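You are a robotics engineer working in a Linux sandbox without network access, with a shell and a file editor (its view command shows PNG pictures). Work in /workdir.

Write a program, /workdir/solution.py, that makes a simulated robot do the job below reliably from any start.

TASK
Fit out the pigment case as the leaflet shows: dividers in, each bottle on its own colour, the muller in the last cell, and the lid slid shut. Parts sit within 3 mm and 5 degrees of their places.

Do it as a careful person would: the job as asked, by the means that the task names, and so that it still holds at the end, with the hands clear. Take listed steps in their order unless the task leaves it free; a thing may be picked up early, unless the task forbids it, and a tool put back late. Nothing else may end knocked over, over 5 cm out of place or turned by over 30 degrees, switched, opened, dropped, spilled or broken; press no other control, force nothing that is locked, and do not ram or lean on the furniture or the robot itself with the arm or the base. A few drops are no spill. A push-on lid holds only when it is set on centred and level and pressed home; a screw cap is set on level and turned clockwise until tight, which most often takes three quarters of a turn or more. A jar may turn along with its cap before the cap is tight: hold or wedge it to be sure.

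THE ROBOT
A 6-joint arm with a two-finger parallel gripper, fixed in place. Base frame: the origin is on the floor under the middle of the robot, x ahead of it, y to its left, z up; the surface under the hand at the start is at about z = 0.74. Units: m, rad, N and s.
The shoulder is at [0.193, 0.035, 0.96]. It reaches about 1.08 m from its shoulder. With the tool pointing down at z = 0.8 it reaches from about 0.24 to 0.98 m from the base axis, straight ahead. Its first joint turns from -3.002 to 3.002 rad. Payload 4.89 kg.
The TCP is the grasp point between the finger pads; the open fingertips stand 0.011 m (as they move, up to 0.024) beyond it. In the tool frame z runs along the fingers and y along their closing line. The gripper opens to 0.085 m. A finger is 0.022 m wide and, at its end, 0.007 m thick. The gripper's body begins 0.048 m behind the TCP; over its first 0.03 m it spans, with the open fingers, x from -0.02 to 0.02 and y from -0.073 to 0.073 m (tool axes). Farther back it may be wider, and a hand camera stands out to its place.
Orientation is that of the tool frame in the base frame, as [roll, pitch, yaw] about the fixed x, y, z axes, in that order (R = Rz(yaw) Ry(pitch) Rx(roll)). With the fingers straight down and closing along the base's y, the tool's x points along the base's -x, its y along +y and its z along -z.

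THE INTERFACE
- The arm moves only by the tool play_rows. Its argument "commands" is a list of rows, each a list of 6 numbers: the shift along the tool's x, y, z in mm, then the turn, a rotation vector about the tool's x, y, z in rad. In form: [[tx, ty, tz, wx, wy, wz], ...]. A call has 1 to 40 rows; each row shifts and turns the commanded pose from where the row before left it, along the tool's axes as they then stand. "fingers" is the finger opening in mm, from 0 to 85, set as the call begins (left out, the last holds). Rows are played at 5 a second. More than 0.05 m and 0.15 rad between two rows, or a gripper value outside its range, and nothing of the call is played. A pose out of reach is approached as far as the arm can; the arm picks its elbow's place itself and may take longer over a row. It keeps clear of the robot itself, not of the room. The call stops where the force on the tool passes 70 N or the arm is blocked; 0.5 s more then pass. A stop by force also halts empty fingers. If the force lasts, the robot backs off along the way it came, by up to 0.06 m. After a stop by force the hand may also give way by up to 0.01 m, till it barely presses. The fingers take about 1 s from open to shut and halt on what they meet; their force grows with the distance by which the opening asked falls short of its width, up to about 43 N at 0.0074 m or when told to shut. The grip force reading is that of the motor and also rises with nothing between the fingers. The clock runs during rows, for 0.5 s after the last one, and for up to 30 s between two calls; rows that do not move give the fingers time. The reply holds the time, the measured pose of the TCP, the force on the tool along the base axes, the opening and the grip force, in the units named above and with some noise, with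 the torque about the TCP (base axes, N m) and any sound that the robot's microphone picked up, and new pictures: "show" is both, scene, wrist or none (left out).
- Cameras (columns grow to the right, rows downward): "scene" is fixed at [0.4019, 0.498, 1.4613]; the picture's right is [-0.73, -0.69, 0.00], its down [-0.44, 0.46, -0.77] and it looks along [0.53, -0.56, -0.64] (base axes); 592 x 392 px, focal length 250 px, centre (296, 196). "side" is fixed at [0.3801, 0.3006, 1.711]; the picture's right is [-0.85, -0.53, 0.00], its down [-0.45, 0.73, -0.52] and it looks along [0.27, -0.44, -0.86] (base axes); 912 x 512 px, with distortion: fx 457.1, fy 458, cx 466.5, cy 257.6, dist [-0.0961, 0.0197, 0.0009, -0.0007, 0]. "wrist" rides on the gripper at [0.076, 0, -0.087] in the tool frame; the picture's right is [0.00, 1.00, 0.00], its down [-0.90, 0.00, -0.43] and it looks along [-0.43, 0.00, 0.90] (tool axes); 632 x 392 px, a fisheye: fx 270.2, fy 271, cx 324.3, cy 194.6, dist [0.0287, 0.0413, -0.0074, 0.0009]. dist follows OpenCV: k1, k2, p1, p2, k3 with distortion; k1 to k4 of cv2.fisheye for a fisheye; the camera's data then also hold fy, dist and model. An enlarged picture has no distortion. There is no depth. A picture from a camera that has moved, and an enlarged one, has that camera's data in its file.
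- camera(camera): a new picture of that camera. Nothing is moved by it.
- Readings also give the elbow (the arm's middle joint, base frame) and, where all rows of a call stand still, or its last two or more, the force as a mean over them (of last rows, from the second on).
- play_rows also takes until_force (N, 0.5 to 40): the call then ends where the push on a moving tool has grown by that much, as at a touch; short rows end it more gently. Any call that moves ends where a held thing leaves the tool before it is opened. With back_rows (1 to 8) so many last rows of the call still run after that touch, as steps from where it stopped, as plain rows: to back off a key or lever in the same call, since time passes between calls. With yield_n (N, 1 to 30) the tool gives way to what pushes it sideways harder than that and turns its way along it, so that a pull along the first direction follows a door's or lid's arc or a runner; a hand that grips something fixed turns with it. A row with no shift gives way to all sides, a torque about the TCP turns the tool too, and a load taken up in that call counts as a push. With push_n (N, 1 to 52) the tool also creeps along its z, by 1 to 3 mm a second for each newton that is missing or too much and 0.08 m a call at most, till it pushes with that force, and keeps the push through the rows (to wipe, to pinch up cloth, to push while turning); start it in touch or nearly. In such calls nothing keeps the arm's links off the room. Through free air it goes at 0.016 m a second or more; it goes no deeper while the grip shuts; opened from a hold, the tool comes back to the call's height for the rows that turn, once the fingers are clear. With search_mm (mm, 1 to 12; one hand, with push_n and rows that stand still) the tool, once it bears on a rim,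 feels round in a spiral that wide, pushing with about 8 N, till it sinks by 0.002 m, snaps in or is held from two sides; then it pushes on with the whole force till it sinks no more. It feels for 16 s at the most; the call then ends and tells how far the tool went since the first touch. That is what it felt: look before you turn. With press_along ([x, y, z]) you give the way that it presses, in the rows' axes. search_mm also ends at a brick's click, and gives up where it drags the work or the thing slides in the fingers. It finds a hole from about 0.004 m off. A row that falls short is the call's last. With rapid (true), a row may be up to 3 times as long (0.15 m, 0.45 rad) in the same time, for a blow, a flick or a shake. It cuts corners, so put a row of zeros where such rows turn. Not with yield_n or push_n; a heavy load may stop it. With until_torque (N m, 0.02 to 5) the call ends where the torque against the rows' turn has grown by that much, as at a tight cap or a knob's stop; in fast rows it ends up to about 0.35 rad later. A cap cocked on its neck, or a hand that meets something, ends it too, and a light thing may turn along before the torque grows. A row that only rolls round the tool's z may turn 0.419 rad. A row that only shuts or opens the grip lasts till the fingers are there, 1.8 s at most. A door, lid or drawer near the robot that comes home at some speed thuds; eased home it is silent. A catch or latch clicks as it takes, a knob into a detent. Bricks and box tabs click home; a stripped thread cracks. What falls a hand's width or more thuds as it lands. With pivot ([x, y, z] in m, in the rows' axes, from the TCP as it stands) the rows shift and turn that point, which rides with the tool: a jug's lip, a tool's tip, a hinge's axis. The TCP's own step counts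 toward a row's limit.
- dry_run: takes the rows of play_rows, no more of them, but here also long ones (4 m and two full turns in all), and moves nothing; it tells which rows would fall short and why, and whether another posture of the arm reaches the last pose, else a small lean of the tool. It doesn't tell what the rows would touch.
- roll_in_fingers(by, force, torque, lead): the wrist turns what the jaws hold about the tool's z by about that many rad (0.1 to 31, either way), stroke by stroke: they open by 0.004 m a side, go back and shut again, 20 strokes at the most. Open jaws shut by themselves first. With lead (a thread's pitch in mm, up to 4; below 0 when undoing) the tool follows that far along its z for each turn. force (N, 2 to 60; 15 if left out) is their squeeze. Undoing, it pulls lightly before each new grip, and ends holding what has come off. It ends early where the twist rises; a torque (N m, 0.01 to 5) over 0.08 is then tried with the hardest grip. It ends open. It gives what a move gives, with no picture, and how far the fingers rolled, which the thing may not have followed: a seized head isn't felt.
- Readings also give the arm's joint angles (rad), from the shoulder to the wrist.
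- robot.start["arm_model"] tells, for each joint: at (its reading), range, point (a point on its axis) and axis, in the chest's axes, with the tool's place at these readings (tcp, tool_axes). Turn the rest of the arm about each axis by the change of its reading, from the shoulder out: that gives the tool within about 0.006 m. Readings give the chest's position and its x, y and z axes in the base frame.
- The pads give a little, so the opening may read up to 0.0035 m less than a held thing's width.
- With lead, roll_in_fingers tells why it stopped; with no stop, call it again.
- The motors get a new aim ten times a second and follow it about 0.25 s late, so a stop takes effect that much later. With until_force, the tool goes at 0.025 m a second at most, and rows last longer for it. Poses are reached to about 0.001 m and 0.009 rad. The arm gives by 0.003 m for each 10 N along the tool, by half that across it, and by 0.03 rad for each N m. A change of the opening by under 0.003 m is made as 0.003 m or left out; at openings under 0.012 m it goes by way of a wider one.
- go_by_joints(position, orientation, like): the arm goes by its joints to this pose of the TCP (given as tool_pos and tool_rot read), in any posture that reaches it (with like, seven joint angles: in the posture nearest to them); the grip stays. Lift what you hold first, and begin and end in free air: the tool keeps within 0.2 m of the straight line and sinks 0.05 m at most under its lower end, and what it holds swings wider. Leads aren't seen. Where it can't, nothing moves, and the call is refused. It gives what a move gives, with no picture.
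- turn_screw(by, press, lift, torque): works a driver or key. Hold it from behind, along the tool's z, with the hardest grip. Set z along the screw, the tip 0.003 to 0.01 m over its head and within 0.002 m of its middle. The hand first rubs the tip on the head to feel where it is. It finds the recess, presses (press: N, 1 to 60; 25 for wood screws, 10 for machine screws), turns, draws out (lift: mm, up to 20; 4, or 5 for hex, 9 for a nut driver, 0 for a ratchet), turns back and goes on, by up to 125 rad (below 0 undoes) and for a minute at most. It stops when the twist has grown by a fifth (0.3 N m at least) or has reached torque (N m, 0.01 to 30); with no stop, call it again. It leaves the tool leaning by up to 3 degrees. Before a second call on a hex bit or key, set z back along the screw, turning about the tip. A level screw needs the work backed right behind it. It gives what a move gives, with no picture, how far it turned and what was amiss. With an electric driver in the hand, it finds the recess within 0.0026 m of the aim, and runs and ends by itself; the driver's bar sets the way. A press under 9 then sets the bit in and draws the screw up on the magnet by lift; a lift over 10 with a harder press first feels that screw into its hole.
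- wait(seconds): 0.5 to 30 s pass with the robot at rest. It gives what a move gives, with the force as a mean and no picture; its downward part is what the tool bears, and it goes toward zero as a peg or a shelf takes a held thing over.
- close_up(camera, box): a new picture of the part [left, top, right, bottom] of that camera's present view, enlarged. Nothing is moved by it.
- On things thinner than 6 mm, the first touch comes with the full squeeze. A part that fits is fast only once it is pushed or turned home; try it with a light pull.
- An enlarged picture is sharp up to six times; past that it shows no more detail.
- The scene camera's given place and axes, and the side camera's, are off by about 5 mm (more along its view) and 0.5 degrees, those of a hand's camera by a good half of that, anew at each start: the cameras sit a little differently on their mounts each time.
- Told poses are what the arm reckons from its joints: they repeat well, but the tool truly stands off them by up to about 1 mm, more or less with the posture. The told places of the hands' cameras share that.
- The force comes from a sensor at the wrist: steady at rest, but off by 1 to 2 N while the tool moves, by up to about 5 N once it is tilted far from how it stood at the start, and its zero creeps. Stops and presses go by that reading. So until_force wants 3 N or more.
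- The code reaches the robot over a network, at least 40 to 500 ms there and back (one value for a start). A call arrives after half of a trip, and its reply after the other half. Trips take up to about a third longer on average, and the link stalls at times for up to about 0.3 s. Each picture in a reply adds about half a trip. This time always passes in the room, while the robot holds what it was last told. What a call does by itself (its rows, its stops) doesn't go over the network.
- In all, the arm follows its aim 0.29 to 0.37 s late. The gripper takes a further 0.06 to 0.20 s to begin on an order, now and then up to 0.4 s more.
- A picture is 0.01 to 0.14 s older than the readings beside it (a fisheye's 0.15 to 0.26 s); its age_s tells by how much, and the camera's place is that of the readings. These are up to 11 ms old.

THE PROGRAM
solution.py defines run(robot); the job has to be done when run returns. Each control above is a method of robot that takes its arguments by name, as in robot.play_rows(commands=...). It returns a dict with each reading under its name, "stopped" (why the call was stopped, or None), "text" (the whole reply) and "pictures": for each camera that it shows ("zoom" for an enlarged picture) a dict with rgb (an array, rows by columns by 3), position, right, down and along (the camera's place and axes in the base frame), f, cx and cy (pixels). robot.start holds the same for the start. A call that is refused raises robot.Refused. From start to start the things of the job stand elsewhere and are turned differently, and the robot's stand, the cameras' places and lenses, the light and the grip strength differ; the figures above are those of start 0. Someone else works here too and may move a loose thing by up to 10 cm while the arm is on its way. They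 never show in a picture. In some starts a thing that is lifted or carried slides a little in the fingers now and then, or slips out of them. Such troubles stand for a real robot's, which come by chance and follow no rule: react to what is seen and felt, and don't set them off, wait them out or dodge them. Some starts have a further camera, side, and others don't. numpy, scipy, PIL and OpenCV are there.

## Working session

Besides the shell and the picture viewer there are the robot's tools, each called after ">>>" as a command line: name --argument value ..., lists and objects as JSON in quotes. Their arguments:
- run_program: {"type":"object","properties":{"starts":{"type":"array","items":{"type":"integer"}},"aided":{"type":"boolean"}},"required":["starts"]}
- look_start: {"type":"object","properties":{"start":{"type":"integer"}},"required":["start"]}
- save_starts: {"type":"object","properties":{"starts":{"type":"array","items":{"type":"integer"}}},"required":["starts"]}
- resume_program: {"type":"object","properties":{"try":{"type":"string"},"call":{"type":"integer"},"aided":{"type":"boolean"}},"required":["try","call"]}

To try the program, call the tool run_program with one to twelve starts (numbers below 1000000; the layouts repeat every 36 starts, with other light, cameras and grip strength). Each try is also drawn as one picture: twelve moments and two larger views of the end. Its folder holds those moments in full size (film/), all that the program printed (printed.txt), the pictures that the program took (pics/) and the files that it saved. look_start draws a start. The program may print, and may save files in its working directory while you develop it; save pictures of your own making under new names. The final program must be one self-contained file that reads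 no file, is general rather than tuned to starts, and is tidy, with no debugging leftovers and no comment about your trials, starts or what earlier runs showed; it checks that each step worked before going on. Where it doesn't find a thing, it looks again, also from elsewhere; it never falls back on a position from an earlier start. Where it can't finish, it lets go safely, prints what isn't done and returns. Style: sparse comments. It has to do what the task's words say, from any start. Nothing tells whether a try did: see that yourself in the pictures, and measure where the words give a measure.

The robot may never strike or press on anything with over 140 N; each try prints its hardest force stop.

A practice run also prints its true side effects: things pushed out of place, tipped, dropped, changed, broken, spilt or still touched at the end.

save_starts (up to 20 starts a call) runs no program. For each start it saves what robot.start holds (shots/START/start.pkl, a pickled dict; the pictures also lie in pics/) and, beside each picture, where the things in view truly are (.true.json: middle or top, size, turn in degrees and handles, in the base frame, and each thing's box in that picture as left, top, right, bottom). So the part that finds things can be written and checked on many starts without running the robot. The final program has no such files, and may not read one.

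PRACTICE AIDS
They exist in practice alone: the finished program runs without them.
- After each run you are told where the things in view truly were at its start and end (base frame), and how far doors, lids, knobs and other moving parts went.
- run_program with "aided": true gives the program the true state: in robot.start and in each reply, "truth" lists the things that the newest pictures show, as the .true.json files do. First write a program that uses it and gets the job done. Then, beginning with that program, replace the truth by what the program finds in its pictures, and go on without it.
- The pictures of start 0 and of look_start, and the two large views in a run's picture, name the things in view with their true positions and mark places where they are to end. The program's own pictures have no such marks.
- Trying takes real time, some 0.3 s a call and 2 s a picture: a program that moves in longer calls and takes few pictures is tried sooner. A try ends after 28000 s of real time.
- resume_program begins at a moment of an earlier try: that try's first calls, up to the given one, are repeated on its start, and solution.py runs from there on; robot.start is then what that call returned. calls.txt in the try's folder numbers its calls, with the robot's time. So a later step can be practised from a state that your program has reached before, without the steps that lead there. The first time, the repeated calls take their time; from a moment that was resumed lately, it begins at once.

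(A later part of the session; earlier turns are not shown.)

```bash
cd /workdir && cat src/d_arm.py src/e_bench.py
```

```text
class Arm:
    """The robot's moves, in terms of tool poses."""

    def __init__(self, robot):
        self.robot = robot
        self.mount, self.lean = np.eye(4), np.eye(4)
        self.note(robot.start)
        self.aim = self.pose
        self.lens = View(robot.start["pictures"]["wrist"], self.pose, self.gap, self.mount, self.lean)
        self.camera = inv(self.pose) @ self.lens.told
        model = robot.start["arm_model"]
        point, axis, tcp = (np.array(model[key]) for key in ("point", "axis", "tcp"))
        wrist = point[5] + axis[5] * ((tcp - point[5]) @ axis[5])
        self.base = point[0] + robot.start["chest position"]
        self.side = (point[5] - point[0]) @ axis[1]
        self.length = sum(norm(np.cross(point[j] - point[i], axis[1])) for i, j in ((1, 3), (3, 4)))
        self.link, self.hand = norm(wrist - point[5]), norm(tcp - wrist)

    def call(self, name, **arguments):
        try:
            return getattr(self.robot, name)(**arguments)
        except self.robot.Refused as refusal:
            raise Trouble(f"{name} was refused: {refusal}") from refusal

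    def note(self, reply):
        self.reply = reply
        rotation = turn(Rotation.from_euler("xyz", reply["tool_rot"]).as_rotvec())
        self.pose = shift(*reply["tool_pos"]) @ self.lean @ rotation
        self.gap = reply["finger_gap"]
        self.force = np.array(reply.get("mean force", reply["contact_force"]))
        self.torque = np.array(reply["ft_torque"])

    def correct(self, mount, lean):
        self.aim = leant(self.aim, lean @ inv(self.lean))
        self.mount, self.lean = mount, lean
        self.note(self.reply)

    def posture(self, pose):
        """How far the arm is stretched, the last joint's angle, the arm's heading and its wrist's points."""
        along = pose[:3, 2]
        wrist = pose[:3, 3] - self.hand * along - self.base
        heading = np.arctan2(wrist[1], wrist[0]) - np.arcsin(min(1, self.side / norm(wrist[:2])))
        across = np.array([-np.sin(heading), np.cos(heading), 0])
        link = unit(np.cross(along, across))
        joint = wrist - self.link * link
        roll = np.arctan2(link @ pose[:3, 1], -link @ pose[:3, 0])
        points = [wrist, wrist + 0.05 * along, joint, joint - 0.07 * across, joint - 0.14 * across]
        return norm(joint - self.side * across), roll, heading, self.base + points

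    def reaches(self, pose, spare=4 * MM):
        stretch, roll, heading, points = self.posture(pose)
        outward, sideways, up = turn(Z * heading)[:3, :3].T @ pose[:3, 2]
        off_stand = 0.24 + 0.65 * max(0, self.base[2] - points[2, 2])
        return (off_stand < stretch < self.length - spare and abs(roll) < 2.85 and abs(sideways) < 0.93
                and np.arctan2(outward, -up) > -32 * DEG)

    def outward(self, point):
        return unit((point - self.base) * (X + Y))

    def between(self, start, goal):
        """The way between two poses, as a function of 0..1, that keeps the last joint in its range."""
        ends = []
        for pose in (start, goal):
            _, roll, heading, _ = self.posture(pose)
            tilt = swing(-Z, pose[:3, 2])
            x = tilt[:3, :3].T @ pose[:3, 0]
            near = heading + np.pi - roll
            ends.append(np.r_[pose[:3, 3], rotvec(tilt), near + wrap(np.arctan2(x[1], x[0]) - near)])

        def at(share):
            state = ends[0] + (ends[1] - ends[0]) * share
            return nudge(state[:6]) @ down(state[6])

        change = ends[1] - ends[0]
        return at, norm(change[:3]), norm(change[3:6]) + abs(change[6])

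    def steps(self, goals, pace):
        poses = [self.aim]
        for goal in goals:
            at, way, angle = self.between(poses[-1], goal)
            count = max(1, int(np.ceil(way / pace)), int(np.ceil(angle / 0.14)))
            sizes = [0.25, 0.6, *[1] * count, 0.6, 0.25] if way / count > 0.012 or angle > 0.2 else [1] * count
            poses += [at(share) for share in np.cumsum(sizes) / np.sum(sizes)]
        return poses

    def move(self, *goals, pace=0.04, gap=None, feel=None):
        """Goes through the poses. With feel (N) it ends at a touch, and tells whether it did."""
        poses = self.steps(goals, pace)
        rows = [(six_of(inv(a) @ b) * [1000, 1000, 1000, 1, 1, 1]).tolist()
                for a, b in itertools.pairwise(leant(pose, inv(self.lean)) for pose in poses)]
        options = {} if gap is None else {"fingers": float(gap / MM)}
        if feel:
            options["until_force"] = feel
        for begin in range(0, len(rows), 38):
            end = min(begin + 38, len(rows))
            self.note(self.call("play_rows", commands=rows[begin:end] + [[0] * 6] * 2, **options))
            stopped = self.reply["stopped"]
            if feel and stopped and "as was asked" in stopped:
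                way = unit(poses[end][:3, 3] - poses[begin][:3, 3])
                nearest = min(poses[begin:end + 1], key=lambda pose: norm(pose[:3, 3] - self.pose[:3, 3]))
                self.aim = shift(*way * (way @ (self.pose[:3, 3] - nearest[:3, 3]))) @ nearest
                return True
            if stopped or "out of reach" in self.reply["text"]:
                self.aim = self.pose
                raise Trouble(stopped or "a move fell short")
            self.aim = poses[end]
        if not feel:
            self.aim = self.aim @ nudge(0.25 * six_of(inv(self.aim) @ self.pose))
        return False

    def grip(self, gap):
        self.note(self.call("play_rows", commands=[[0] * 6] * 4, fingers=float(gap / MM)))

    def rest(self):
        self.note(self.call("wait", seconds=0.5))

    def picture(self, point=None, half=0.0):
        """The hand camera's whole view, or an enlarged one that spans half around a point."""
        if point is None:
            picture = self.call("camera", camera="wrist")["pictures"]["wrist"]
        else:
            self.lens.pose = self.pose @ self.camera
            size = np.array(self.lens.rgb.shape[1::-1])
            radius = min(np.arctan(half / norm(point - self.lens.eye)) * self.lens.focal[0], size[1] / 2)
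            middle = np.clip(self.lens.project(point), 20, size - 20)
            reach = np.minimum(radius, np.minimum(middle, size - middle))
            frame = np.r_[middle - reach, middle + reach].astype(int).tolist()
            picture = self.call("close_up", camera="wrist", box=frame)["pictures"]["zoom"]
        return View(picture, self.pose, self.gap, self.mount, self.lean)


RACKS = [shift(0, -0.145, -0.005)] + [shift(0.345, y, -0.005) for y in (-0.02, 0.03, 0.08)]
RACK_HALVES = (0.07, 0.04, 0.04, 0.04)
LID_REST = shift(0.29, -0.12, 0.003)
WORK_BOARD = box((-0.37, 0.43), (-0.19, 0.11), (TABLE, BOARD))
LEAFLET = box((-0.182, 0.242), (-0.003, 0.15), (0, 0.305), shift(0, 0.124, TABLE) @ turn(-X * 28 * DEG))
WALLS = [box((0.67, 2), (-2, 2), (-1, 2)), box((-2, 2), (0.34, 2), (-1, 2))]
RAILS = [box((-half, half), (side * 0.0031, side * 0.0121), (-0.003, 0.009), rack)
         for rack, half in zip(RACKS, RACK_HALVES) for side in (-1, 1)]
WHOLE_CASE = box((-0.124, 0.124), (-0.071, 0.071), (BOARD, RIM))
BATTENS = [box((x - 0.004, x + 0.004), (-0.045, 0.045), (-0.011, -0.003), LID_REST) for x in (-0.07, 0.07)]
CLEATS = [box((x * 0.087, x * 0.124), (y * 0.034, y * 0.071), (BOARD, 0)) for x in (-1, 1) for y in (-1, 1)]
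NOTHING = np.zeros((0, 3))


def low_fixtures():
    """The table, the board, the case with its corner blocks, and the racks, in the case's frame."""
    (ix, iy), (ox, oy) = INNER, OUTER
    return [box((-2, 2), (-2, 2), (-1, TABLE)), WORK_BOARD, box((-ox, ox), (-oy, oy), (BOARD, 0)),
            box((-ox, ox), (iy, oy), (0, RIM)), box((-ox, ox), (-oy, -iy), (0, RIM)),
            box((-ox, -ix), (-oy, oy), (0, RIM)), box((ix, ox), (-oy, oy), (0, SILL)), *RAILS, *BATTENS, *CLEATS,
            *[box((-half, half), (-0.004, 0.004), (-0.003, 0), rack) for rack, half in zip(RACKS, RACK_HALVES)]]


@lru_cache(maxsize=None)
def hand_points(gap_mm):
    return np.concatenate([wire(block, 0.005 if i < 4 else 0.018) for i, block in enumerate(hand_boxes(gap_mm * MM))])


def rack_outline(pose, half):
    points, tangents = joined([line((-half, y, 0.009), (half, y, 0.009)) for y in (-0.0121, -0.0031, 0.0031, 0.0121)])
    return lambda eye: (apply(pose, points), tangents)


class Seat(NamedTuple):
    """A part's pose in the case's frame, the shift that clears it, how high it may stop, edges to aim by,
    and whether the part is merely laid there."""
    pose: np.ndarray
    out: np.ndarray = Z * 0.014
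    slack: float = 0.012
    outline: object = None
    rough: bool = False


class Part:
    """A loose part. Its pose is None while it is held or lost; last is where it was last known."""

    def __init__(self, name, shape, paint, home, racks=()):
        self.name, self.shape, self.paint, self.home = name, shape, paint, home
        self.racks = racks
        self.pose = self.last = None
        self.done = False

    @property
    def middle(self):
        return apply(self.pose, self.shape.middle)

    def lose(self):
        self.last, self.pose = self.middle, None


class Bench:
    """What stands on the table, and free ways over it."""

    def __init__(self, arm, case):
        self.arm, self.case = arm, case
        self.fixtures = low_fixtures()
        self.spans = np.array([corners(block)[[0, -1]] for block in self.fixtures])
        self.parts = []
        self.balked = []
        self.cast, self.table_tint, self.light = np.zeros(2), np.zeros(2), 0.0

    def others(self, part):
        return [other for other in self.parts if other is not part and other.pose is not None]

    def missing(self):
        return [part for part in self.parts if part.pose is None]

    def room(self, points, ignore=None, most=0.03):
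        """The least distance from the points to anything, up to most."""
        local = apply(inv(self.case), points)
        gaps = [distance(block, local) for block in (LEAFLET, *WALLS)]
        low = local[:, 2] < RIM + most
        if low.any():
            least, greatest = local[low].min(0) - most, local[low].max(0) + most
            gaps += [distance(self.fixtures[i], local[low])
                     for i in np.flatnonzero(((self.spans[:, 0] < greatest) & (self.spans[:, 1] > least)).all(1))]
        for part in self.others(ignore):
            near = points[norm(points - part.middle) < part.shape.size + most]
            gaps += [part.shape.distance(apply(inv(part.pose), near))] if len(near) else []
        return min(most, *map(np.min, gaps))

    def clearance(self, pose, gap, ignore=None, load=NOTHING):
        """The least room that the wrist, the hand and its load have."""
        hand = apply(pose, np.r_[hand_points(round(gap / MM)), load])
        return min(self.room(self.arm.posture(pose)[3], ignore, 0.11) - 0.075, self.room(hand, ignore))

    def screens(self, part, pose):
        """The boxes that may hide some of the part at this pose."""
        owners = [(self.case, self.fixtures[3:])]
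        owners += [(other.pose, other.shape.blocks) for other in self.others(part)]
        blocks = [(frame @ where, half) for frame, blocks in owners for where, half in blocks]
        return [block for block in blocks if distance(block, pose[:3, 3]) < part.shape.size + 0.06]

    def is_free(self, part, pose):
        middle = apply(pose, part.shape.middle)
        return all(other.shape is not part.shape or norm(middle - other.middle) > 0.02 for other in self.others(part))

    def admits(self, part, pose, overlap):
        return self.is_free(part, pose) and self.room(apply(pose, part.shape.core), part) > -overlap

    def is_home(self, part, pose):
        if pose is None:
            return False
        off, middle = inv(self.case @ part.home.pose) @ pose, part.shape.middle
        square = min(off[2, 2], abs(off[0, 0]) if part.racks else 1)
        return norm(apply(off, middle) - middle) < (3 if part.racks else 4) * MM and square > np.cos(5 * DEG)

    def clear_of(self, seat, pose):
        return shift(*self.case[:3, :3] @ seat.out) @ pose

    def rested(self, shape, pose, way=Z):
        """The pose moved along a way till the shape lies on the board or the table."""
        points = apply(inv(self.case) @ pose, shape.skin)
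        over_board = distance(WORK_BOARD, points * [1, 1, 0] + Z * (BOARD - MM)) < 0
        return shift(*way / way[2] * (np.where(over_board, BOARD, TABLE) - points[:, 2]).max()) @ pose

    def settled(self, shape, pose):
        """A level pose put exactly on what it all but rests on."""
        points = apply(inv(self.case) @ pose, shape.skin)
        foot = points[points[:, 2] < points[:, 2].min() + MM][:, None]
        under = ((self.spans[:, 0] < foot) & (foot < self.spans[:, 1]))[..., :2].all(2).any(0)
        rises = self.spans[under, 1, 2] - points[:, 2].min()
        return shift(z=max(rises[np.abs(rises) < 3.5 * MM], default=0)) @ pose

    def overhead(self, pose, load=NOTHING, rise=0.0):
        """A reachable pose above this one, with the hand and its load higher than the case."""
        lowest = apply(pose, np.r_[hand_points(round(self.arm.gap / MM)), load])[:, 2].min()
        pose = shift(z=max(0, self.case[2, 3] + RIM + 0.02 + rise - lowest)) @ pose
        for _ in range(40):
            if self.arm.posture(pose)[0] < self.arm.length - 6 * MM:
                break
            pose = shift(*-0.004 * self.arm.outward(pose[:3, 3])) @ pose
        return pose

    def travel(self, goal, load=NOTHING, gap=None):
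        """Up, across and down to the goal; load holds points of what is carried, in the tool's frame."""
        arm = self.arm
        for rise, inward in itertools.product((0, 0.04, 0.1, 0.18), (0, 0.03, 0.08, 0.15)):
            start, end = self.overhead(arm.aim, load, rise), self.overhead(goal, load, rise)
            halfway = self.overhead(arm.between(start, end)[0](0.5), load, rise)
            stops = [start, shift(*-inward * arm.outward(halfway[:3, 3])) @ halfway, end] if inward else [start, end]
            way = [arm.between(a, b)[0](share) for a, b in itertools.pairwise(stops) for share in np.arange(1, 13) / 12]
            width = max(arm.gap, gap or 0)
            need = min(0.012, self.clearance(start, width, load=load) - 2 * MM)
            if all(arm.posture(pose)[0] < arm.length - 2 * MM and self.clearance(pose, width, load=load) > need
                   for pose in way):
                stops = [b for a, b in itertools.pairwise([arm.aim, *stops, goal]) if not np.allclose(a, b)]
                arm.move(*stops or [goal], pace=0.03 if len(load) else 0.045, gap=gap)
                return
        raise NoWay("no free way for the hand")

    def face(self, point, away, slant=15, aside=0.0):
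        """Brings the camera over a point, slanted and turned as far as reach and room need. Gives the slant."""
        arm, out = self.arm, self.arm.outward(point)
        hinge = np.cross(out, Z) * DEG
        point = point + aside * np.cross(Z, out)
        for angle, spin in itertools.product(sorted(range(5, 70, 5), key=lambda angle: abs(angle - slant)), (0, 50, -50)):
            pose = down(np.arctan2(-out[1], -out[0]) + spin * DEG)
            pose = turn(hinge * max(0, angle - 20 * np.cos(spin * DEG))) @ pose
            pose = placed(pose, point + away * turn(hinge * angle)[:3, 2] - pose[:3, :3] @ arm.camera[:3, 3])
            if arm.reaches(pose, 0.01) and self.clearance(pose, 0.05) > 0.025:
                self.travel(pose, gap=0.03)
                return angle
        raise NoWay("a place cannot be looked at")


def find_case(arm):
    """Looks for the case, sets the camera right on it, and returns the bench."""
    height = TABLE_HEIGHT - TABLE
    heading = np.arctan2(*arm.outward(arm.pose[:3, 3])[1::-1])
    headings = sorted((-0.9, -0.25, 0.25, 0.75), key=lambda angle: abs(angle - heading)) + [-1.45, 1.35]
    for radius, angle in itertools.product((0.6, 0.48), headings):
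        lookout = shift(*arm.base[:2], height + 0.38) @ turn(Z * angle) @ shift(radius) @ down(np.pi)
        arm.move(placed(arm.aim, [*arm.aim[:2, 3], lookout[2, 3]]), lookout, gap=0.085)
        view = arm.picture()
        case = spot_case(view, height)
        if case is None:
            continue
        bench = Bench(arm, case)
        bench.face(case[:3, 3], 0.3, 10)
        view = arm.picture(apply(case, Z * 0.03), 0.16)
        nearer = spot_case(view, height)
        if nearer is None:
            continue
        bench.case, _ = fit(case_outline, nearer, [view], [0.01, 0.01, 0.002, 1e-6, 1e-6, 0.05], (8, 4, 2))
        views = [view]
        for x, y, yaw, tilt in ((0.07, -0.02, -90, 0), (-0.07, -0.02, -90, 0), (-0.12, -0.03, -170, 20),
                                (0, -0.05, -190, -20), (0, -0.12, -90, 15), (0.12, -0.03, -10, 20),
                                (0, 0.0, 10, -20)):
            pose = bench.case @ down(yaw * DEG) @ turn(-Y * tilt * DEG)
            pose = placed(pose, apply(bench.case, [x, y, 0.25]) - pose[:3, :3] @ arm.camera[:3, 3])
            bench.travel(bench.overhead(pose), gap=0.085)
            views.append(arm.picture(apply(bench.case, Z * 0.04), 0.14))
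        try:
            mount, lean, bench.case = calibrate(views, bench.case)
        except Trouble:
            continue
        arm.correct(mount, lean)
        return bench
    raise Trouble("the case is not found")
```

```bash
cd /workdir && cat src/f_find.py src/g_plan.py
```

```text
# Logarithms of red and of blue over green, in white light.
PIGMENTS = {"ultramarine": (-0.13, 0.6), "malachite": (-0.48, -0.28), "yellow ochre": (0.24, -0.9),
            "cinnabar": (0.75, -0.2), "violet earth": (0.31, 0.47)}
MATERIALS = {"grey": (0, 0), "board": (0.07, -0.125), "cork": (0.16, -0.3), "walnut": (0.24, -0.145)}


def tint_of(rgb):
    tone = np.log(rgb + 8)
    return tone[..., ::2] - tone[..., 1:2]


def lightness(rgb):
    return np.log(rgb + 8).mean(-1)


def learn_light(bench, view):
    """Takes the colour cast and the brightness from the board, and the table's tint from the strip before it."""
    xs = np.arange(-0.35, 0.1, 0.005)
    strips = [view.plan_view(bench.case @ shift(z=height), xs, np.arange(y, y + 0.08, 0.005))
              for y, height in ((-0.18, BOARD), (-0.29, TABLE))]
    board, table = (flat[seen] for flat, seen in strips)
    bench.cast = np.median(tint_of(board), 0) - MATERIALS["board"]
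    bench.table_tint = np.median(tint_of(table), 0) - bench.cast
    bench.light = np.median(lightness(board))


def materials(bench, rgb):
    """For each material, where it is the likeliest."""
    known = [*MATERIALS.items(), ("table", bench.table_tint)]
    known += [(name, np.multiply(tint, depth)) for name, tint in PIGMENTS.items() for depth in (0.55, 1, 1.6)]
    tints = tint_of(rgb) - bench.cast
    nearest = cKDTree([value for _, value in known]).query(tints)[1]
    names = np.array([name for name, _ in known])
    masks = {name: (names == name)[nearest] for name in set(names)}
    masks["wood"] = (np.abs(tints - (0.15, -0.39)) < (0.085, 0.18)).all(-1) & (lightness(rgb) > bench.light - 0.9)
    return masks


class Chart:
    """A view laid out flat over the table and sorted by material."""
    STEP, LEVEL = 1.5 * MM, 0.01

    def __init__(self, bench, view, centre, half, skip=()):
        self.bench, self.view = bench, view
        self.frame = bench.case @ shift(*apply(inv(bench.case), centre)[:2] - half, self.LEVEL)
        span = np.arange(0, 2 * half, self.STEP)
        flat, seen = view.plan_view(self.frame, span, span)
        flat = cv2.GaussianBlur(flat, (0, 0), 0.7)
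        self.seen = seen.astype(np.float32)
        self.open = np.zeros_like(self.seen)
        self.paint(self.open, self.pixels(apply(bench.case, rectangle((-0.53, 0.62), (-0.45, 0.32), TABLE)[0])), 1)
        for block in (LEAFLET, *RAILS, *BATTENS, *skip):
            self.paint(self.open, self.pixels(apply(bench.case, np.maximum(wire(block, 0.01), (-1, -1, TABLE)))), 0)
        self.layers = {name: mask * self.seen for name, mask in materials(bench, flat).items()}
        light, ground = lightness(flat), self.layers["board"] + self.layers["table"]
        light -= (cv2.blur(light * ground, (71, 71)) + 0.01 * np.median(light)) / (cv2.blur(ground, (71, 71)) + 0.01)
        for name, low, high in (("chalk white", 0.2, 9), ("vine black", -9, -0.15), ("muller", -0.5, 0.55)):
            self.layers[name] = self.layers["grey"] * np.clip(1 + np.minimum(light - low, high - light) / 0.3, 0, 1)
        self.outside = {name: layer * self.open for name, layer in self.layers.items()}

    def pixels(self, points):
        points, eye = apply(inv(self.frame), points), apply(inv(self.frame), self.view.eye)
        return (eye + (points - eye) * eye[2] / np.maximum(eye[2] - points[..., 2:], 0.02))[..., :2] / self.STEP

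    @staticmethod
    def paint(image, pixels, value):
        cv2.fillConvexPoly(image, cv2.convexHull((pixels * 8).round().astype(np.int32)), value, shift=3)

    def seeds(self, part):
        """How much of the part's colour gathers where, apart from the parts that are known."""
        layer = self.outside[part.paint].copy()
        for other in self.bench.others(part):
            self.paint(layer, self.pixels(apply(other.pose, other.shape.skin)), 0)
        worth = cv2.GaussianBlur(layer, (0, 0), 8) - 0.8 * cv2.blur(layer, (61, 61))
        for _ in range(4):
            _, best, _, where = cv2.minMaxLoc(worth)
            if best > 0.12:
                yield best, apply(self.frame, np.r_[where, 0] * self.STEP)
            cv2.circle(worth, where, 26, 0, -1)

    def match(self, part, pose, play=14):
        """Slides the part over the table to where its colours agree best: the agreement and the pose."""
        patches = [(part.paint if name == "own" else name, apply(pose, points))
                   for name, points in part.shape.patches.items() if len(points)]
        patches.sort(key=lambda patch: -norm(patch[1].mean(0) - self.view.eye))
        drawn = [np.clip(self.pixels(points), -100, len(self.seen) + 100) for _, points in patches]
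        low, high = (np.concatenate(drawn).min(0) - 4).astype(int), (np.concatenate(drawn).max(0) + 5).astype(int)
        labels = np.zeros((high - low)[::-1], np.uint8)
        for i, pixels in enumerate(drawn):
            self.paint(labels, pixels - low, i + 1)

        def total(layer, mask):
            crop = cv2.warpAffine(layer, np.c_[np.eye(2), play - low], tuple(high - low + 2 * play))
            return cv2.matchTemplate(crop, mask.astype(np.float32), cv2.TM_CCORR)

        def share(layer, mask):
            return total(layer, mask) / np.maximum(total(self.seen, mask), 0.7 * mask.sum() + 1)

        ring = (cv2.dilate(labels, np.ones((5, 5))) > 0) & (labels == 0)
        weights = np.sqrt(np.bincount(labels.ravel(), minlength=len(patches) + 1)[1:])
        score = sum(weight * share(self.layers[name], labels == i + 1) for i, ((name, _), weight)
                    in enumerate(zip(patches, weights))) / weights.sum()
        score -= share(self.outside[part.paint], ring)
        _, best, _, where = cv2.minMaxLoc(score)
        return best, shift(*self.frame[:3, :2] @ np.subtract(where, play) * self.STEP) @ pose

    def guesses(self, part):
        """Poses at which the colours suggest the part, with their scores, the best first."""
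        shape, bench, trials = part.shape, self.bench, []
        for (_, seed), (rank, family) in itertools.product(self.seeds(part), enumerate(shape.rests)):
            ray = self.view.eye - seed
            poses = [placed(bench.case @ rest, seed) @ shift(*-shape.middle) for rest in family]
            stages = [[bench.rested(shape, pose, ray) for pose in poses]]
            if not in_sight(seed[None], self.view.eye, [(bench.case @ WHOLE_CASE[0], WHOLE_CASE[1])])[0]:
                stages += [shift(*ray * (height - self.LEVEL) / ray[2]) @ poses for height in (0.026, 0.043, 0.06, 0.08)]
            for stage in stages:
                best = sorted((self.match(part, pose) for pose in stage), key=first)[-2:]
                trials += [(score - 0.025 * rank, pose) for score, pose in best
                           if score - 0.025 * rank > 0.3 and bench.admits(part, pose, 0.008)]
        return sorted(trials, key=first, reverse=True)

    def sightings(self, part):
        """Scores and points that are worth a closer look."""
        found = []
        spots = [(score, apply(pose, part.shape.middle)) for score, pose in self.guesses(part)]
        for score, point in spots if part.shape.rests else self.seeds(part):
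            if all(norm(point - other) > part.shape.size + 0.005 for _, other in found):
                found.append((score, point))
        return found


class Strokes:
    """The straight edges of wood in an enlarged view."""

    def __init__(self, bench, view):
        self.view = view
        shades = [120 * view.tone[..., 0] - 420, 400 * (view.tone[..., 0] - view.tone[..., 2])]
        found = [cv2.createLineSegmentDetector().detect(np.clip(shade, 0, 255).astype(np.uint8))[0] for shade in shades]
        ends = np.array([row for rows in found if rows is not None for row in rows]).reshape(-1, 2, 2)
        run = ends[:, 1] - ends[:, 0]
        spots = ends[:, :1] + run[:, None] * np.linspace(0.1, 0.9, 9)[:, None]
        across = unit(run[:, None, ::-1] * [1, -1])
        sides = np.array([sample(view.rgb, spots + across * k) for k in (-3, 3)]).mean(2)
        clear = materials(bench, sides)["wood"].any(0) & (norm(np.log(sides[0] + 20) - np.log(sides[1] + 20)) > 0.1)
        length = norm(run) * view.shows(spots).mean(1) * clear
        self.maps = np.full((8, *view.free.shape), 1, np.uint8)
        for (a, b), way in zip(ends[length > 8].round().astype(int), self.way(run[length > 8])):
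            for k in (np.floor(way), np.ceil(way)):
                cv2.line(self.maps[int(k) % 8], a, b, 0)
        self.maps = np.exp([-cv2.distanceTransform(each, cv2.DIST_L2, 3) / 5 for each in self.maps])
        self.maps[:, view.free == 0] = 0.25
        longest = ends[np.argsort(-length)[:24]]
        self.rays = np.insert((longest - view.centre) / view.focal, 2, 1, -1) @ view.pose[:3, :3].T

    @staticmethod
    def way(run):
        return np.arctan2(run[..., 1], run[..., 0]) * 8 / np.pi

    def crossed(self, other):
        """The ends in space of the edges that both views may be showing."""
        planes = np.cross(other.rays[:, 0], other.rays[:, 1])
        depth = planes @ (other.view.eye - self.view.eye) / (self.rays @ planes.T + 1e-12)
        return (self.view.eye + self.rays * depth.transpose(2, 0, 1)[..., None]).reshape(-1, 2, 3)

    def support(self, starts, ends):
        """How well each of these lines in space lies on the view's edges."""
        a, b = self.view.project(starts), self.view.project(ends)
        spots = (a + (b - a) * np.linspace(0.05, 0.95, 10)[:, None, None]).round().astype(int)
        x, y = np.clip(spots, 0, np.subtract(self.view.free.shape[::-1], 1)).transpose(2, 0, 1)
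        return self.maps[self.way(b - a).round().astype(int) % 8, y, x].mean(0)


def divider_guesses(bench, views, part):
    """Poses at which a face of the divider has straight edges all round, in all the views."""
    strokes = [Strokes(bench, view) for view in views]
    length, thickness, height = np.ptp(part.shape.skin, axis=0)

    def support(starts, ends):
        return np.mean([each.support(starts, ends) for each in strokes], 0)

    edges = np.concatenate([one.crossed(other) for one, other in itertools.permutations(strokes, 2)])
    level, span = edges[..., 2] - bench.case[2, 3], norm(edges[:, 1] - edges[:, 0])
    likely = (level.min(1) > TABLE - 0.005) & (level.min(1) < 0.1) & (span < length + 0.006)
    edges = edges[np.argsort(-likely.astype(float) * support(edges[:, 0], edges[:, 1]) ** 3 * span)[:100]]
    start, end = np.concatenate([edges, edges[:, ::-1]]).repeat(36, 0).transpose(1, 0, 2)
    along, roll = unit(end - start), np.arange(len(start))[:, None] * 10 * DEG
    flat = unit(np.cross(along, Z))
    up = flat * np.cos(roll) + np.cross(along, flat) * np.sin(roll)
    ring = [start, start + along * length, start + along * length + up * height, start + up * height]
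    scores = sum(weight * support(ring[i - 1], ring[i]) for i, weight in enumerate((1, 2, 1, 2)))
    middles, poses = np.mean(ring, 0), []
    for _ in range(12):
        i = scores.argmax()
        scores[(norm(middles - middles[i]) < 0.006) & (np.abs(up @ up[i]) > 0.95)] = 0
        pose = shift(*middles[i])
        pose[:3, :3] = np.c_[along[i], np.cross(up[i], along[i]), up[i]]
        pose = pose @ shift(y=thickness / 2 * np.sign(pose[:3, 1] @ (middles[i] - views[0].eye)))
        if bench.admits(part, pose @ shift(z=-height / 2), 0.005):
            poses += [pose @ turn(X * angle) @ shift(z=-height / 2) for angle in (0, np.pi)]
    return poses[:8]


class Look:
    """Close pictures of one place, from stations (more slant, offset to the side) or else from where the hand is."""

    def __init__(self, bench, point, half, stations=((10, -0.07), (10, 0.07), (15, -0.02))):
        self.bench, self.point, self.charts, slant = bench, point, [], 0
        for station in stations or [None]:
            if station:
                slant = bench.face(point, 0.24, slant + station[0], station[1])
            self.charts.append(Chart(bench, bench.arm.picture(point, half), point, half + 0.05))
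        self.views = [chart.view for chart in self.charts]

    def colour(self, part, pose, play=1):
        if part.paint != "wood":
            return np.mean([chart.match(part, pose, play)[0] for chart in self.charts])
        points, screens, wood = apply(pose, part.shape.face), self.bench.screens(part, pose), []
        for view in self.views:
            pixels = view.project(points)
            seen = view.shows(pixels) & in_sight(points, view.eye, screens)
            wood += list(materials(self.bench, np.exp(sample(view.tone, pixels)) - 20)["wood"][seen])
        return sum(wood) / (len(wood) + 3)

    def notches(self, shape, pose):
        """How clearly a divider's notches stand out from the wood beside them."""
        spots = apply(pose, shape.notches[:, None] + np.outer([0, -0.007, 0.007], X))
        tones = np.array([sample(view.tone, view.project(spots)) for view in self.views])
        return np.minimum(norm(tones[:, :, 1:] - tones[:, :, :1]).min(-1), 0.5).mean()

    def confirm(self, part, pose, play=3 * MM):
        """How sure it is that the part is near this pose (1 or more will do), and its exact pose."""
        shape, bench, angle = part.shape, self.bench, 1.5 * play / part.shape.size
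        screens, reaches = bench.screens(part, pose), (2 * play / MM, play / MM, 1.2, 1.2)
        spread = [play, play, play] + [angle] * 3 if len(self.views) > 1 else [play, play, 0.3 * MM, 0.01, 0.01, angle]
        pose, edges = refit(shape, pose, self.views, spread, reaches, screens=screens)
        up = max(pose[:3, 2], *[side * pose[:3, 1] * (part.paint == "wood") for side in (-1, 1)], key=itemgetter(2))
        about = shift(*apply(pose, shape.middle))
        level = about @ swing(up, Z) @ inv(about) @ pose
        if up[2] > 0.9 and norm(apply(level, shape.skin) - apply(pose, shape.skin)).max() < 2.4 * MM:
            spread = [play, play, 0.1 * MM, 1e-5, 1e-5, angle]
            pose, _ = refit(shape, bench.settled(shape, level), self.views, spread, (2, 1.2), screens=screens)
        colour = self.colour(part, pose)
        self.note = (round(float(colour), 2), round(edges, 2))
        return min((colour + 3 * edges) / 2.5, colour / 0.3) * bench.admits(part, pose, 3.5 * MM), pose

    def find(self, part, hints=()):
        """The part's exact pose, or None."""
        bench = self.bench
        seats = [bench.case @ seat.pose for seat in (part.home, *part.racks)]
        hints = [*hints, *[pose for pose in seats if norm((pose[:3, 3] - self.point)[:2]) < 0.06]]
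        if part.paint == "wood":
            alike = [apply(bench.case, corners((where, half + MM))) for where, half in RAILS + BATTENS + CLEATS]
            alike += [apply(other.pose, other.shape.skin) for other in bench.others(part) if other.paint == "wood"]
            for view, points in itertools.product(self.views, alike):
                view.hide(points)
            poses = divider_guesses(bench, self.views, part)
        else:
            poses = [pose for chart in self.charts for _, pose in chart.guesses(part)[:20]]
            poses = poses[:2] + sorted(poses[2:], key=lambda pose: -self.colour(part, pose, 2))[:6]
        found = []
        for i, guess in enumerate([*hints, *poses]):
            sure, pose = self.confirm(part, guess)
            if sure >= 1:
                notches = self.notches(part.shape, pose) if part.paint == "wood" else 0
                found.append((sure + 0.3 * notches + 0.05 * (i < len(hints)), pose))
        return max(found, key=first, default=(0, None))[1]


def opening(width, extra=0.005):
    return max(width + extra, 0.014)


def on_track(pose, seat):
    """Whether a shift along its length is all that lies between an upright pose and a seat."""
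    off = inv(seat) @ pose
    return norm(off[1:3, 3]) < 4 * MM and abs(off[0, 0]) > 0.998 and off[2, 2] > 0.98


def strain(bench, poses):
    """How awkward the first of these tool poses is, the more so if it has failed; infinite unless all are reached."""
    arm, tool = bench.arm, poses[0]
    if tool[2, 2] > -0.35 or not all(arm.reaches(pose, 1.5 * MM) for pose in poses):
        return np.inf
    stretch, roll = arm.posture(tool)[:2]
    failures = sum((norm((tool - other).T) < [0.35, 0.35, 0.2, 0.015]).all() for other in bench.balked)
    return 0.1 * abs(roll) + 3 * (1 + tool[2, 2]) + 0.003 / (arm.length - stretch) + 0.5 * failures ** 3


def best_seat(bench, part, hold, gap, seats, limit=np.inf, back=0.0):
    """Of the seats, in all the ways the part can stand there, the easiest for a tool at hold in its frame."""
    trials = []
    for seat in seats:
        for pose in part.shape.alike(seat.pose):
            tool = bench.case @ pose @ hold
            if abs(tool[2, 1]) > (0.72 if back or part.racks or seat.rough else 0.06):
                continue
            poses = [tool, shift(z=4 * MM) @ bench.clear_of(seat, tool)] + [tool @ shift(z=-back)] * bool(back)
            cost = strain(bench, poses) + 3 * norm(tool[:3, 3] - part.last) + (pose[2, 2] < 0.99)
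            trials.append((cost, poses, seat._replace(pose=pose)))
    best = None
    for cost, poses, seat in sorted(trials, key=first):
        if cost >= limit:
            break
        total = cost
        for pose in poses:
            room = bench.clearance(pose, gap, part)
            total = max(total, cost + 0.012 / room - 0.8 if room > 1.2 * MM else np.inf)
            if total >= limit:
                break
        else:
            best, limit = seat, total
    return limit, best


def free_spots(bench, part, near, radius):
    """Level places with room around them, on the board or just before it, in the case's frame."""
    spots = []
    for x, y in itertools.product(np.arange(-0.33, 0.3, 0.03), (-0.28, -0.25, *np.arange(-0.15, 0.05, 0.03))):
        point = apply(bench.case, [x, y, 0])
        ring = np.concatenate([circle(point + Z * 0.02, r, 16)[0] for r in np.arange(0.01, radius, 0.02)])
        if bench.room(ring, part) > 0.02 and 0.45 < norm((point - bench.arm.base)[:2]) < 0.78:
            spots.append((norm(point - near), x, y))
    chosen = []
    for _, x, y in sorted(spots):
        if all(np.hypot(x - spot[0], y - spot[1]) > 0.12 for spot in chosen):
            chosen.append((x, y, 0))
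    return chosen[:3]


def stopovers(bench, part, pose):
    """Places where the part can be set down to be taken anew."""
    shape, case = part.shape, bench.case
    middle = apply(pose, shape.middle)
    if part.racks:
        free = [seat for seat in part.racks if bench.admits(part, case @ seat.pose, MM)]
        yield from ([seat] for seat in free if not on_track(pose, case @ seat.pose))
        yield [seat._replace(pose=seat.pose @ shift(-0.06)) for seat in free if shape is SHORT and on_track(pose, case @ seat.pose)]
        # Stood on end in a rack, a divider that lay flat can be taken by its faces.
        on_end = [shift(z=shape.skin[:, 0].max()) @ turn(Y * side * 90 * DEG) @ shift(*-shape.middle) for side in (-1, 1)]
        yield [seat._replace(pose=seat.pose @ way) for seat in free for way in on_end if shape is not LID]
        flat = [turn(X * side * 90 * DEG) @ shift(*-shape.middle) for side in (-1, 1)]
        yield [Seat(inv(case) @ bench.rested(shape, case @ shift(*spot) @ way), rough=True)
               for spot in free_spots(bench, part, middle, shape.size + 0.02) for way in flat if shape is not LID]
    else:
        spots = apply(case, free_spots(bench, part, middle, 0.06))
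        # Set down a little askew, it still settles on its foot.
        leans = [np.eye(4)] + [turn(Z * yaw * DEG) @ turn(Y * 15 * DEG) for yaw in range(0, 360, 30) if pose[2, 2] < 0.3]
        yield [Seat(inv(case) @ bench.rested(shape, shift(*spot) @ lean)) for lean in leans for spot in spots]
        # Lying across the arm's direction it can be swung upright.
        tilt = turn(Y * max(90 * DEG, np.arccos(min(1, pose[2, 2])))) @ shift(*-shape.middle)
        across = [shift(*spot) @ swing(X, bench.arm.outward(spot)) @ turn(Z * yaw * DEG) @ tilt
                  for spot in spots for yaw in (-105, 105)]
        yield [Seat(inv(case) @ bench.rested(shape, way), rough=True) for way in across]


def plan(bench, part):
    """The grasp, the opening for it, the part's pose that it refers to and the seat to bring it to, or None."""
    part.last = part.middle
    here = [Seat(inv(bench.case) @ part.pose)]
    starts = []
    for grasp in part.shape.grasps:
        limit = np.inf
        for extra, dislike in ((0.018, 0), (0.008, 1.5)):
            limit, start = best_seat(bench, part, grasp.pose, opening(grasp.width, extra), here, limit - dislike, 0.02)
            if start:
                starts.append((grasp.cost + dislike + limit, grasp, opening(grasp.width, extra), bench.case @ start.pose))
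    for seats in itertools.chain([[part.home]], stopovers(bench, part, part.pose)):
        best, least = None, np.inf
        for cost, grasp, gap, pose in sorted(starts, key=first):
            if cost < least:
                suited = [seat for seat in seats if grasp.use == "fit"
                          or (seat.rough if grasp.use == "lay" else on_track(pose, bench.case @ seat.pose))]
                more, seat = best_seat(bench, part, grasp.pose, opening(grasp.width), suited, least - cost)
                if seat:
                    best, least = (grasp, gap, pose, seat), cost + more
        if best:
            return best
    return None


def plan_drag(bench, part):
    """For a part that cannot be taken: where shut fingers press on it, and the shift that gives it room."""
    pose, shape = part.pose, part.shape
    skin, core, yaw = apply(pose, shape.skin), apply(pose, shape.core), np.arctan2(pose[1, 0], pose[0, 0])
    top = skin[skin[:, 2] > skin[:, 2].max() - 0.004].mean(0)
    if part.racks and abs(pose[2, 1]) > 0.7:
        top = part.middle + Z * 0.005
    hinge = np.cross(bench.arm.outward(top), Z)
    presses = [(30 * abs(x), shift(*top + pose[:3, 0] * x) @ turn(hinge * tilt) @ down(yaw + spin * DEG)
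                @ shift(z=-fingertip(0) - 0.011 * np.tan(tilt)))
               for x in ((0, -0.035, 0.035) if part.racks else (0,))
               for tilt in (0, 0.2, 0.4, 0.6, 0.8) for spin in (0, 90, 180, 270)]
    overlap = min(0, bench.room(core, part)) - MM
    best, least = None, np.inf
    for angle, length in itertools.product(range(0, 360, 30), (0.02, 0.04, 0.07, 0.1)):
        path = [shift(*turn(Z * (yaw + angle * DEG))[:3, 0] * step) for step in np.arange(0, length + MM, 0.005)]
        if all(bench.room(apply(step, core), part) > overlap for step in path):
            astride = path[-1] @ shift(*part.middle[:2], skin[:, 2].min() + 0.006 + fingertip(0.05)) @ down(yaw)
            cost = 20 * length - 400 * sum(min(0.004, bench.clearance(astride, gap, part)) for gap in (0.05, 0.07))
            for dislike, tool in presses:
                total = cost + dislike + strain(bench, [tool, path[-1] @ tool])
                if total < least and all(bench.clearance(step @ tool, 0, part) > 1.2 * MM for step in path[::2]):
                    best, least = (tool, path[-1]), total
    if best is None:
        raise NoWay("there is no way to take it")
    return best
```

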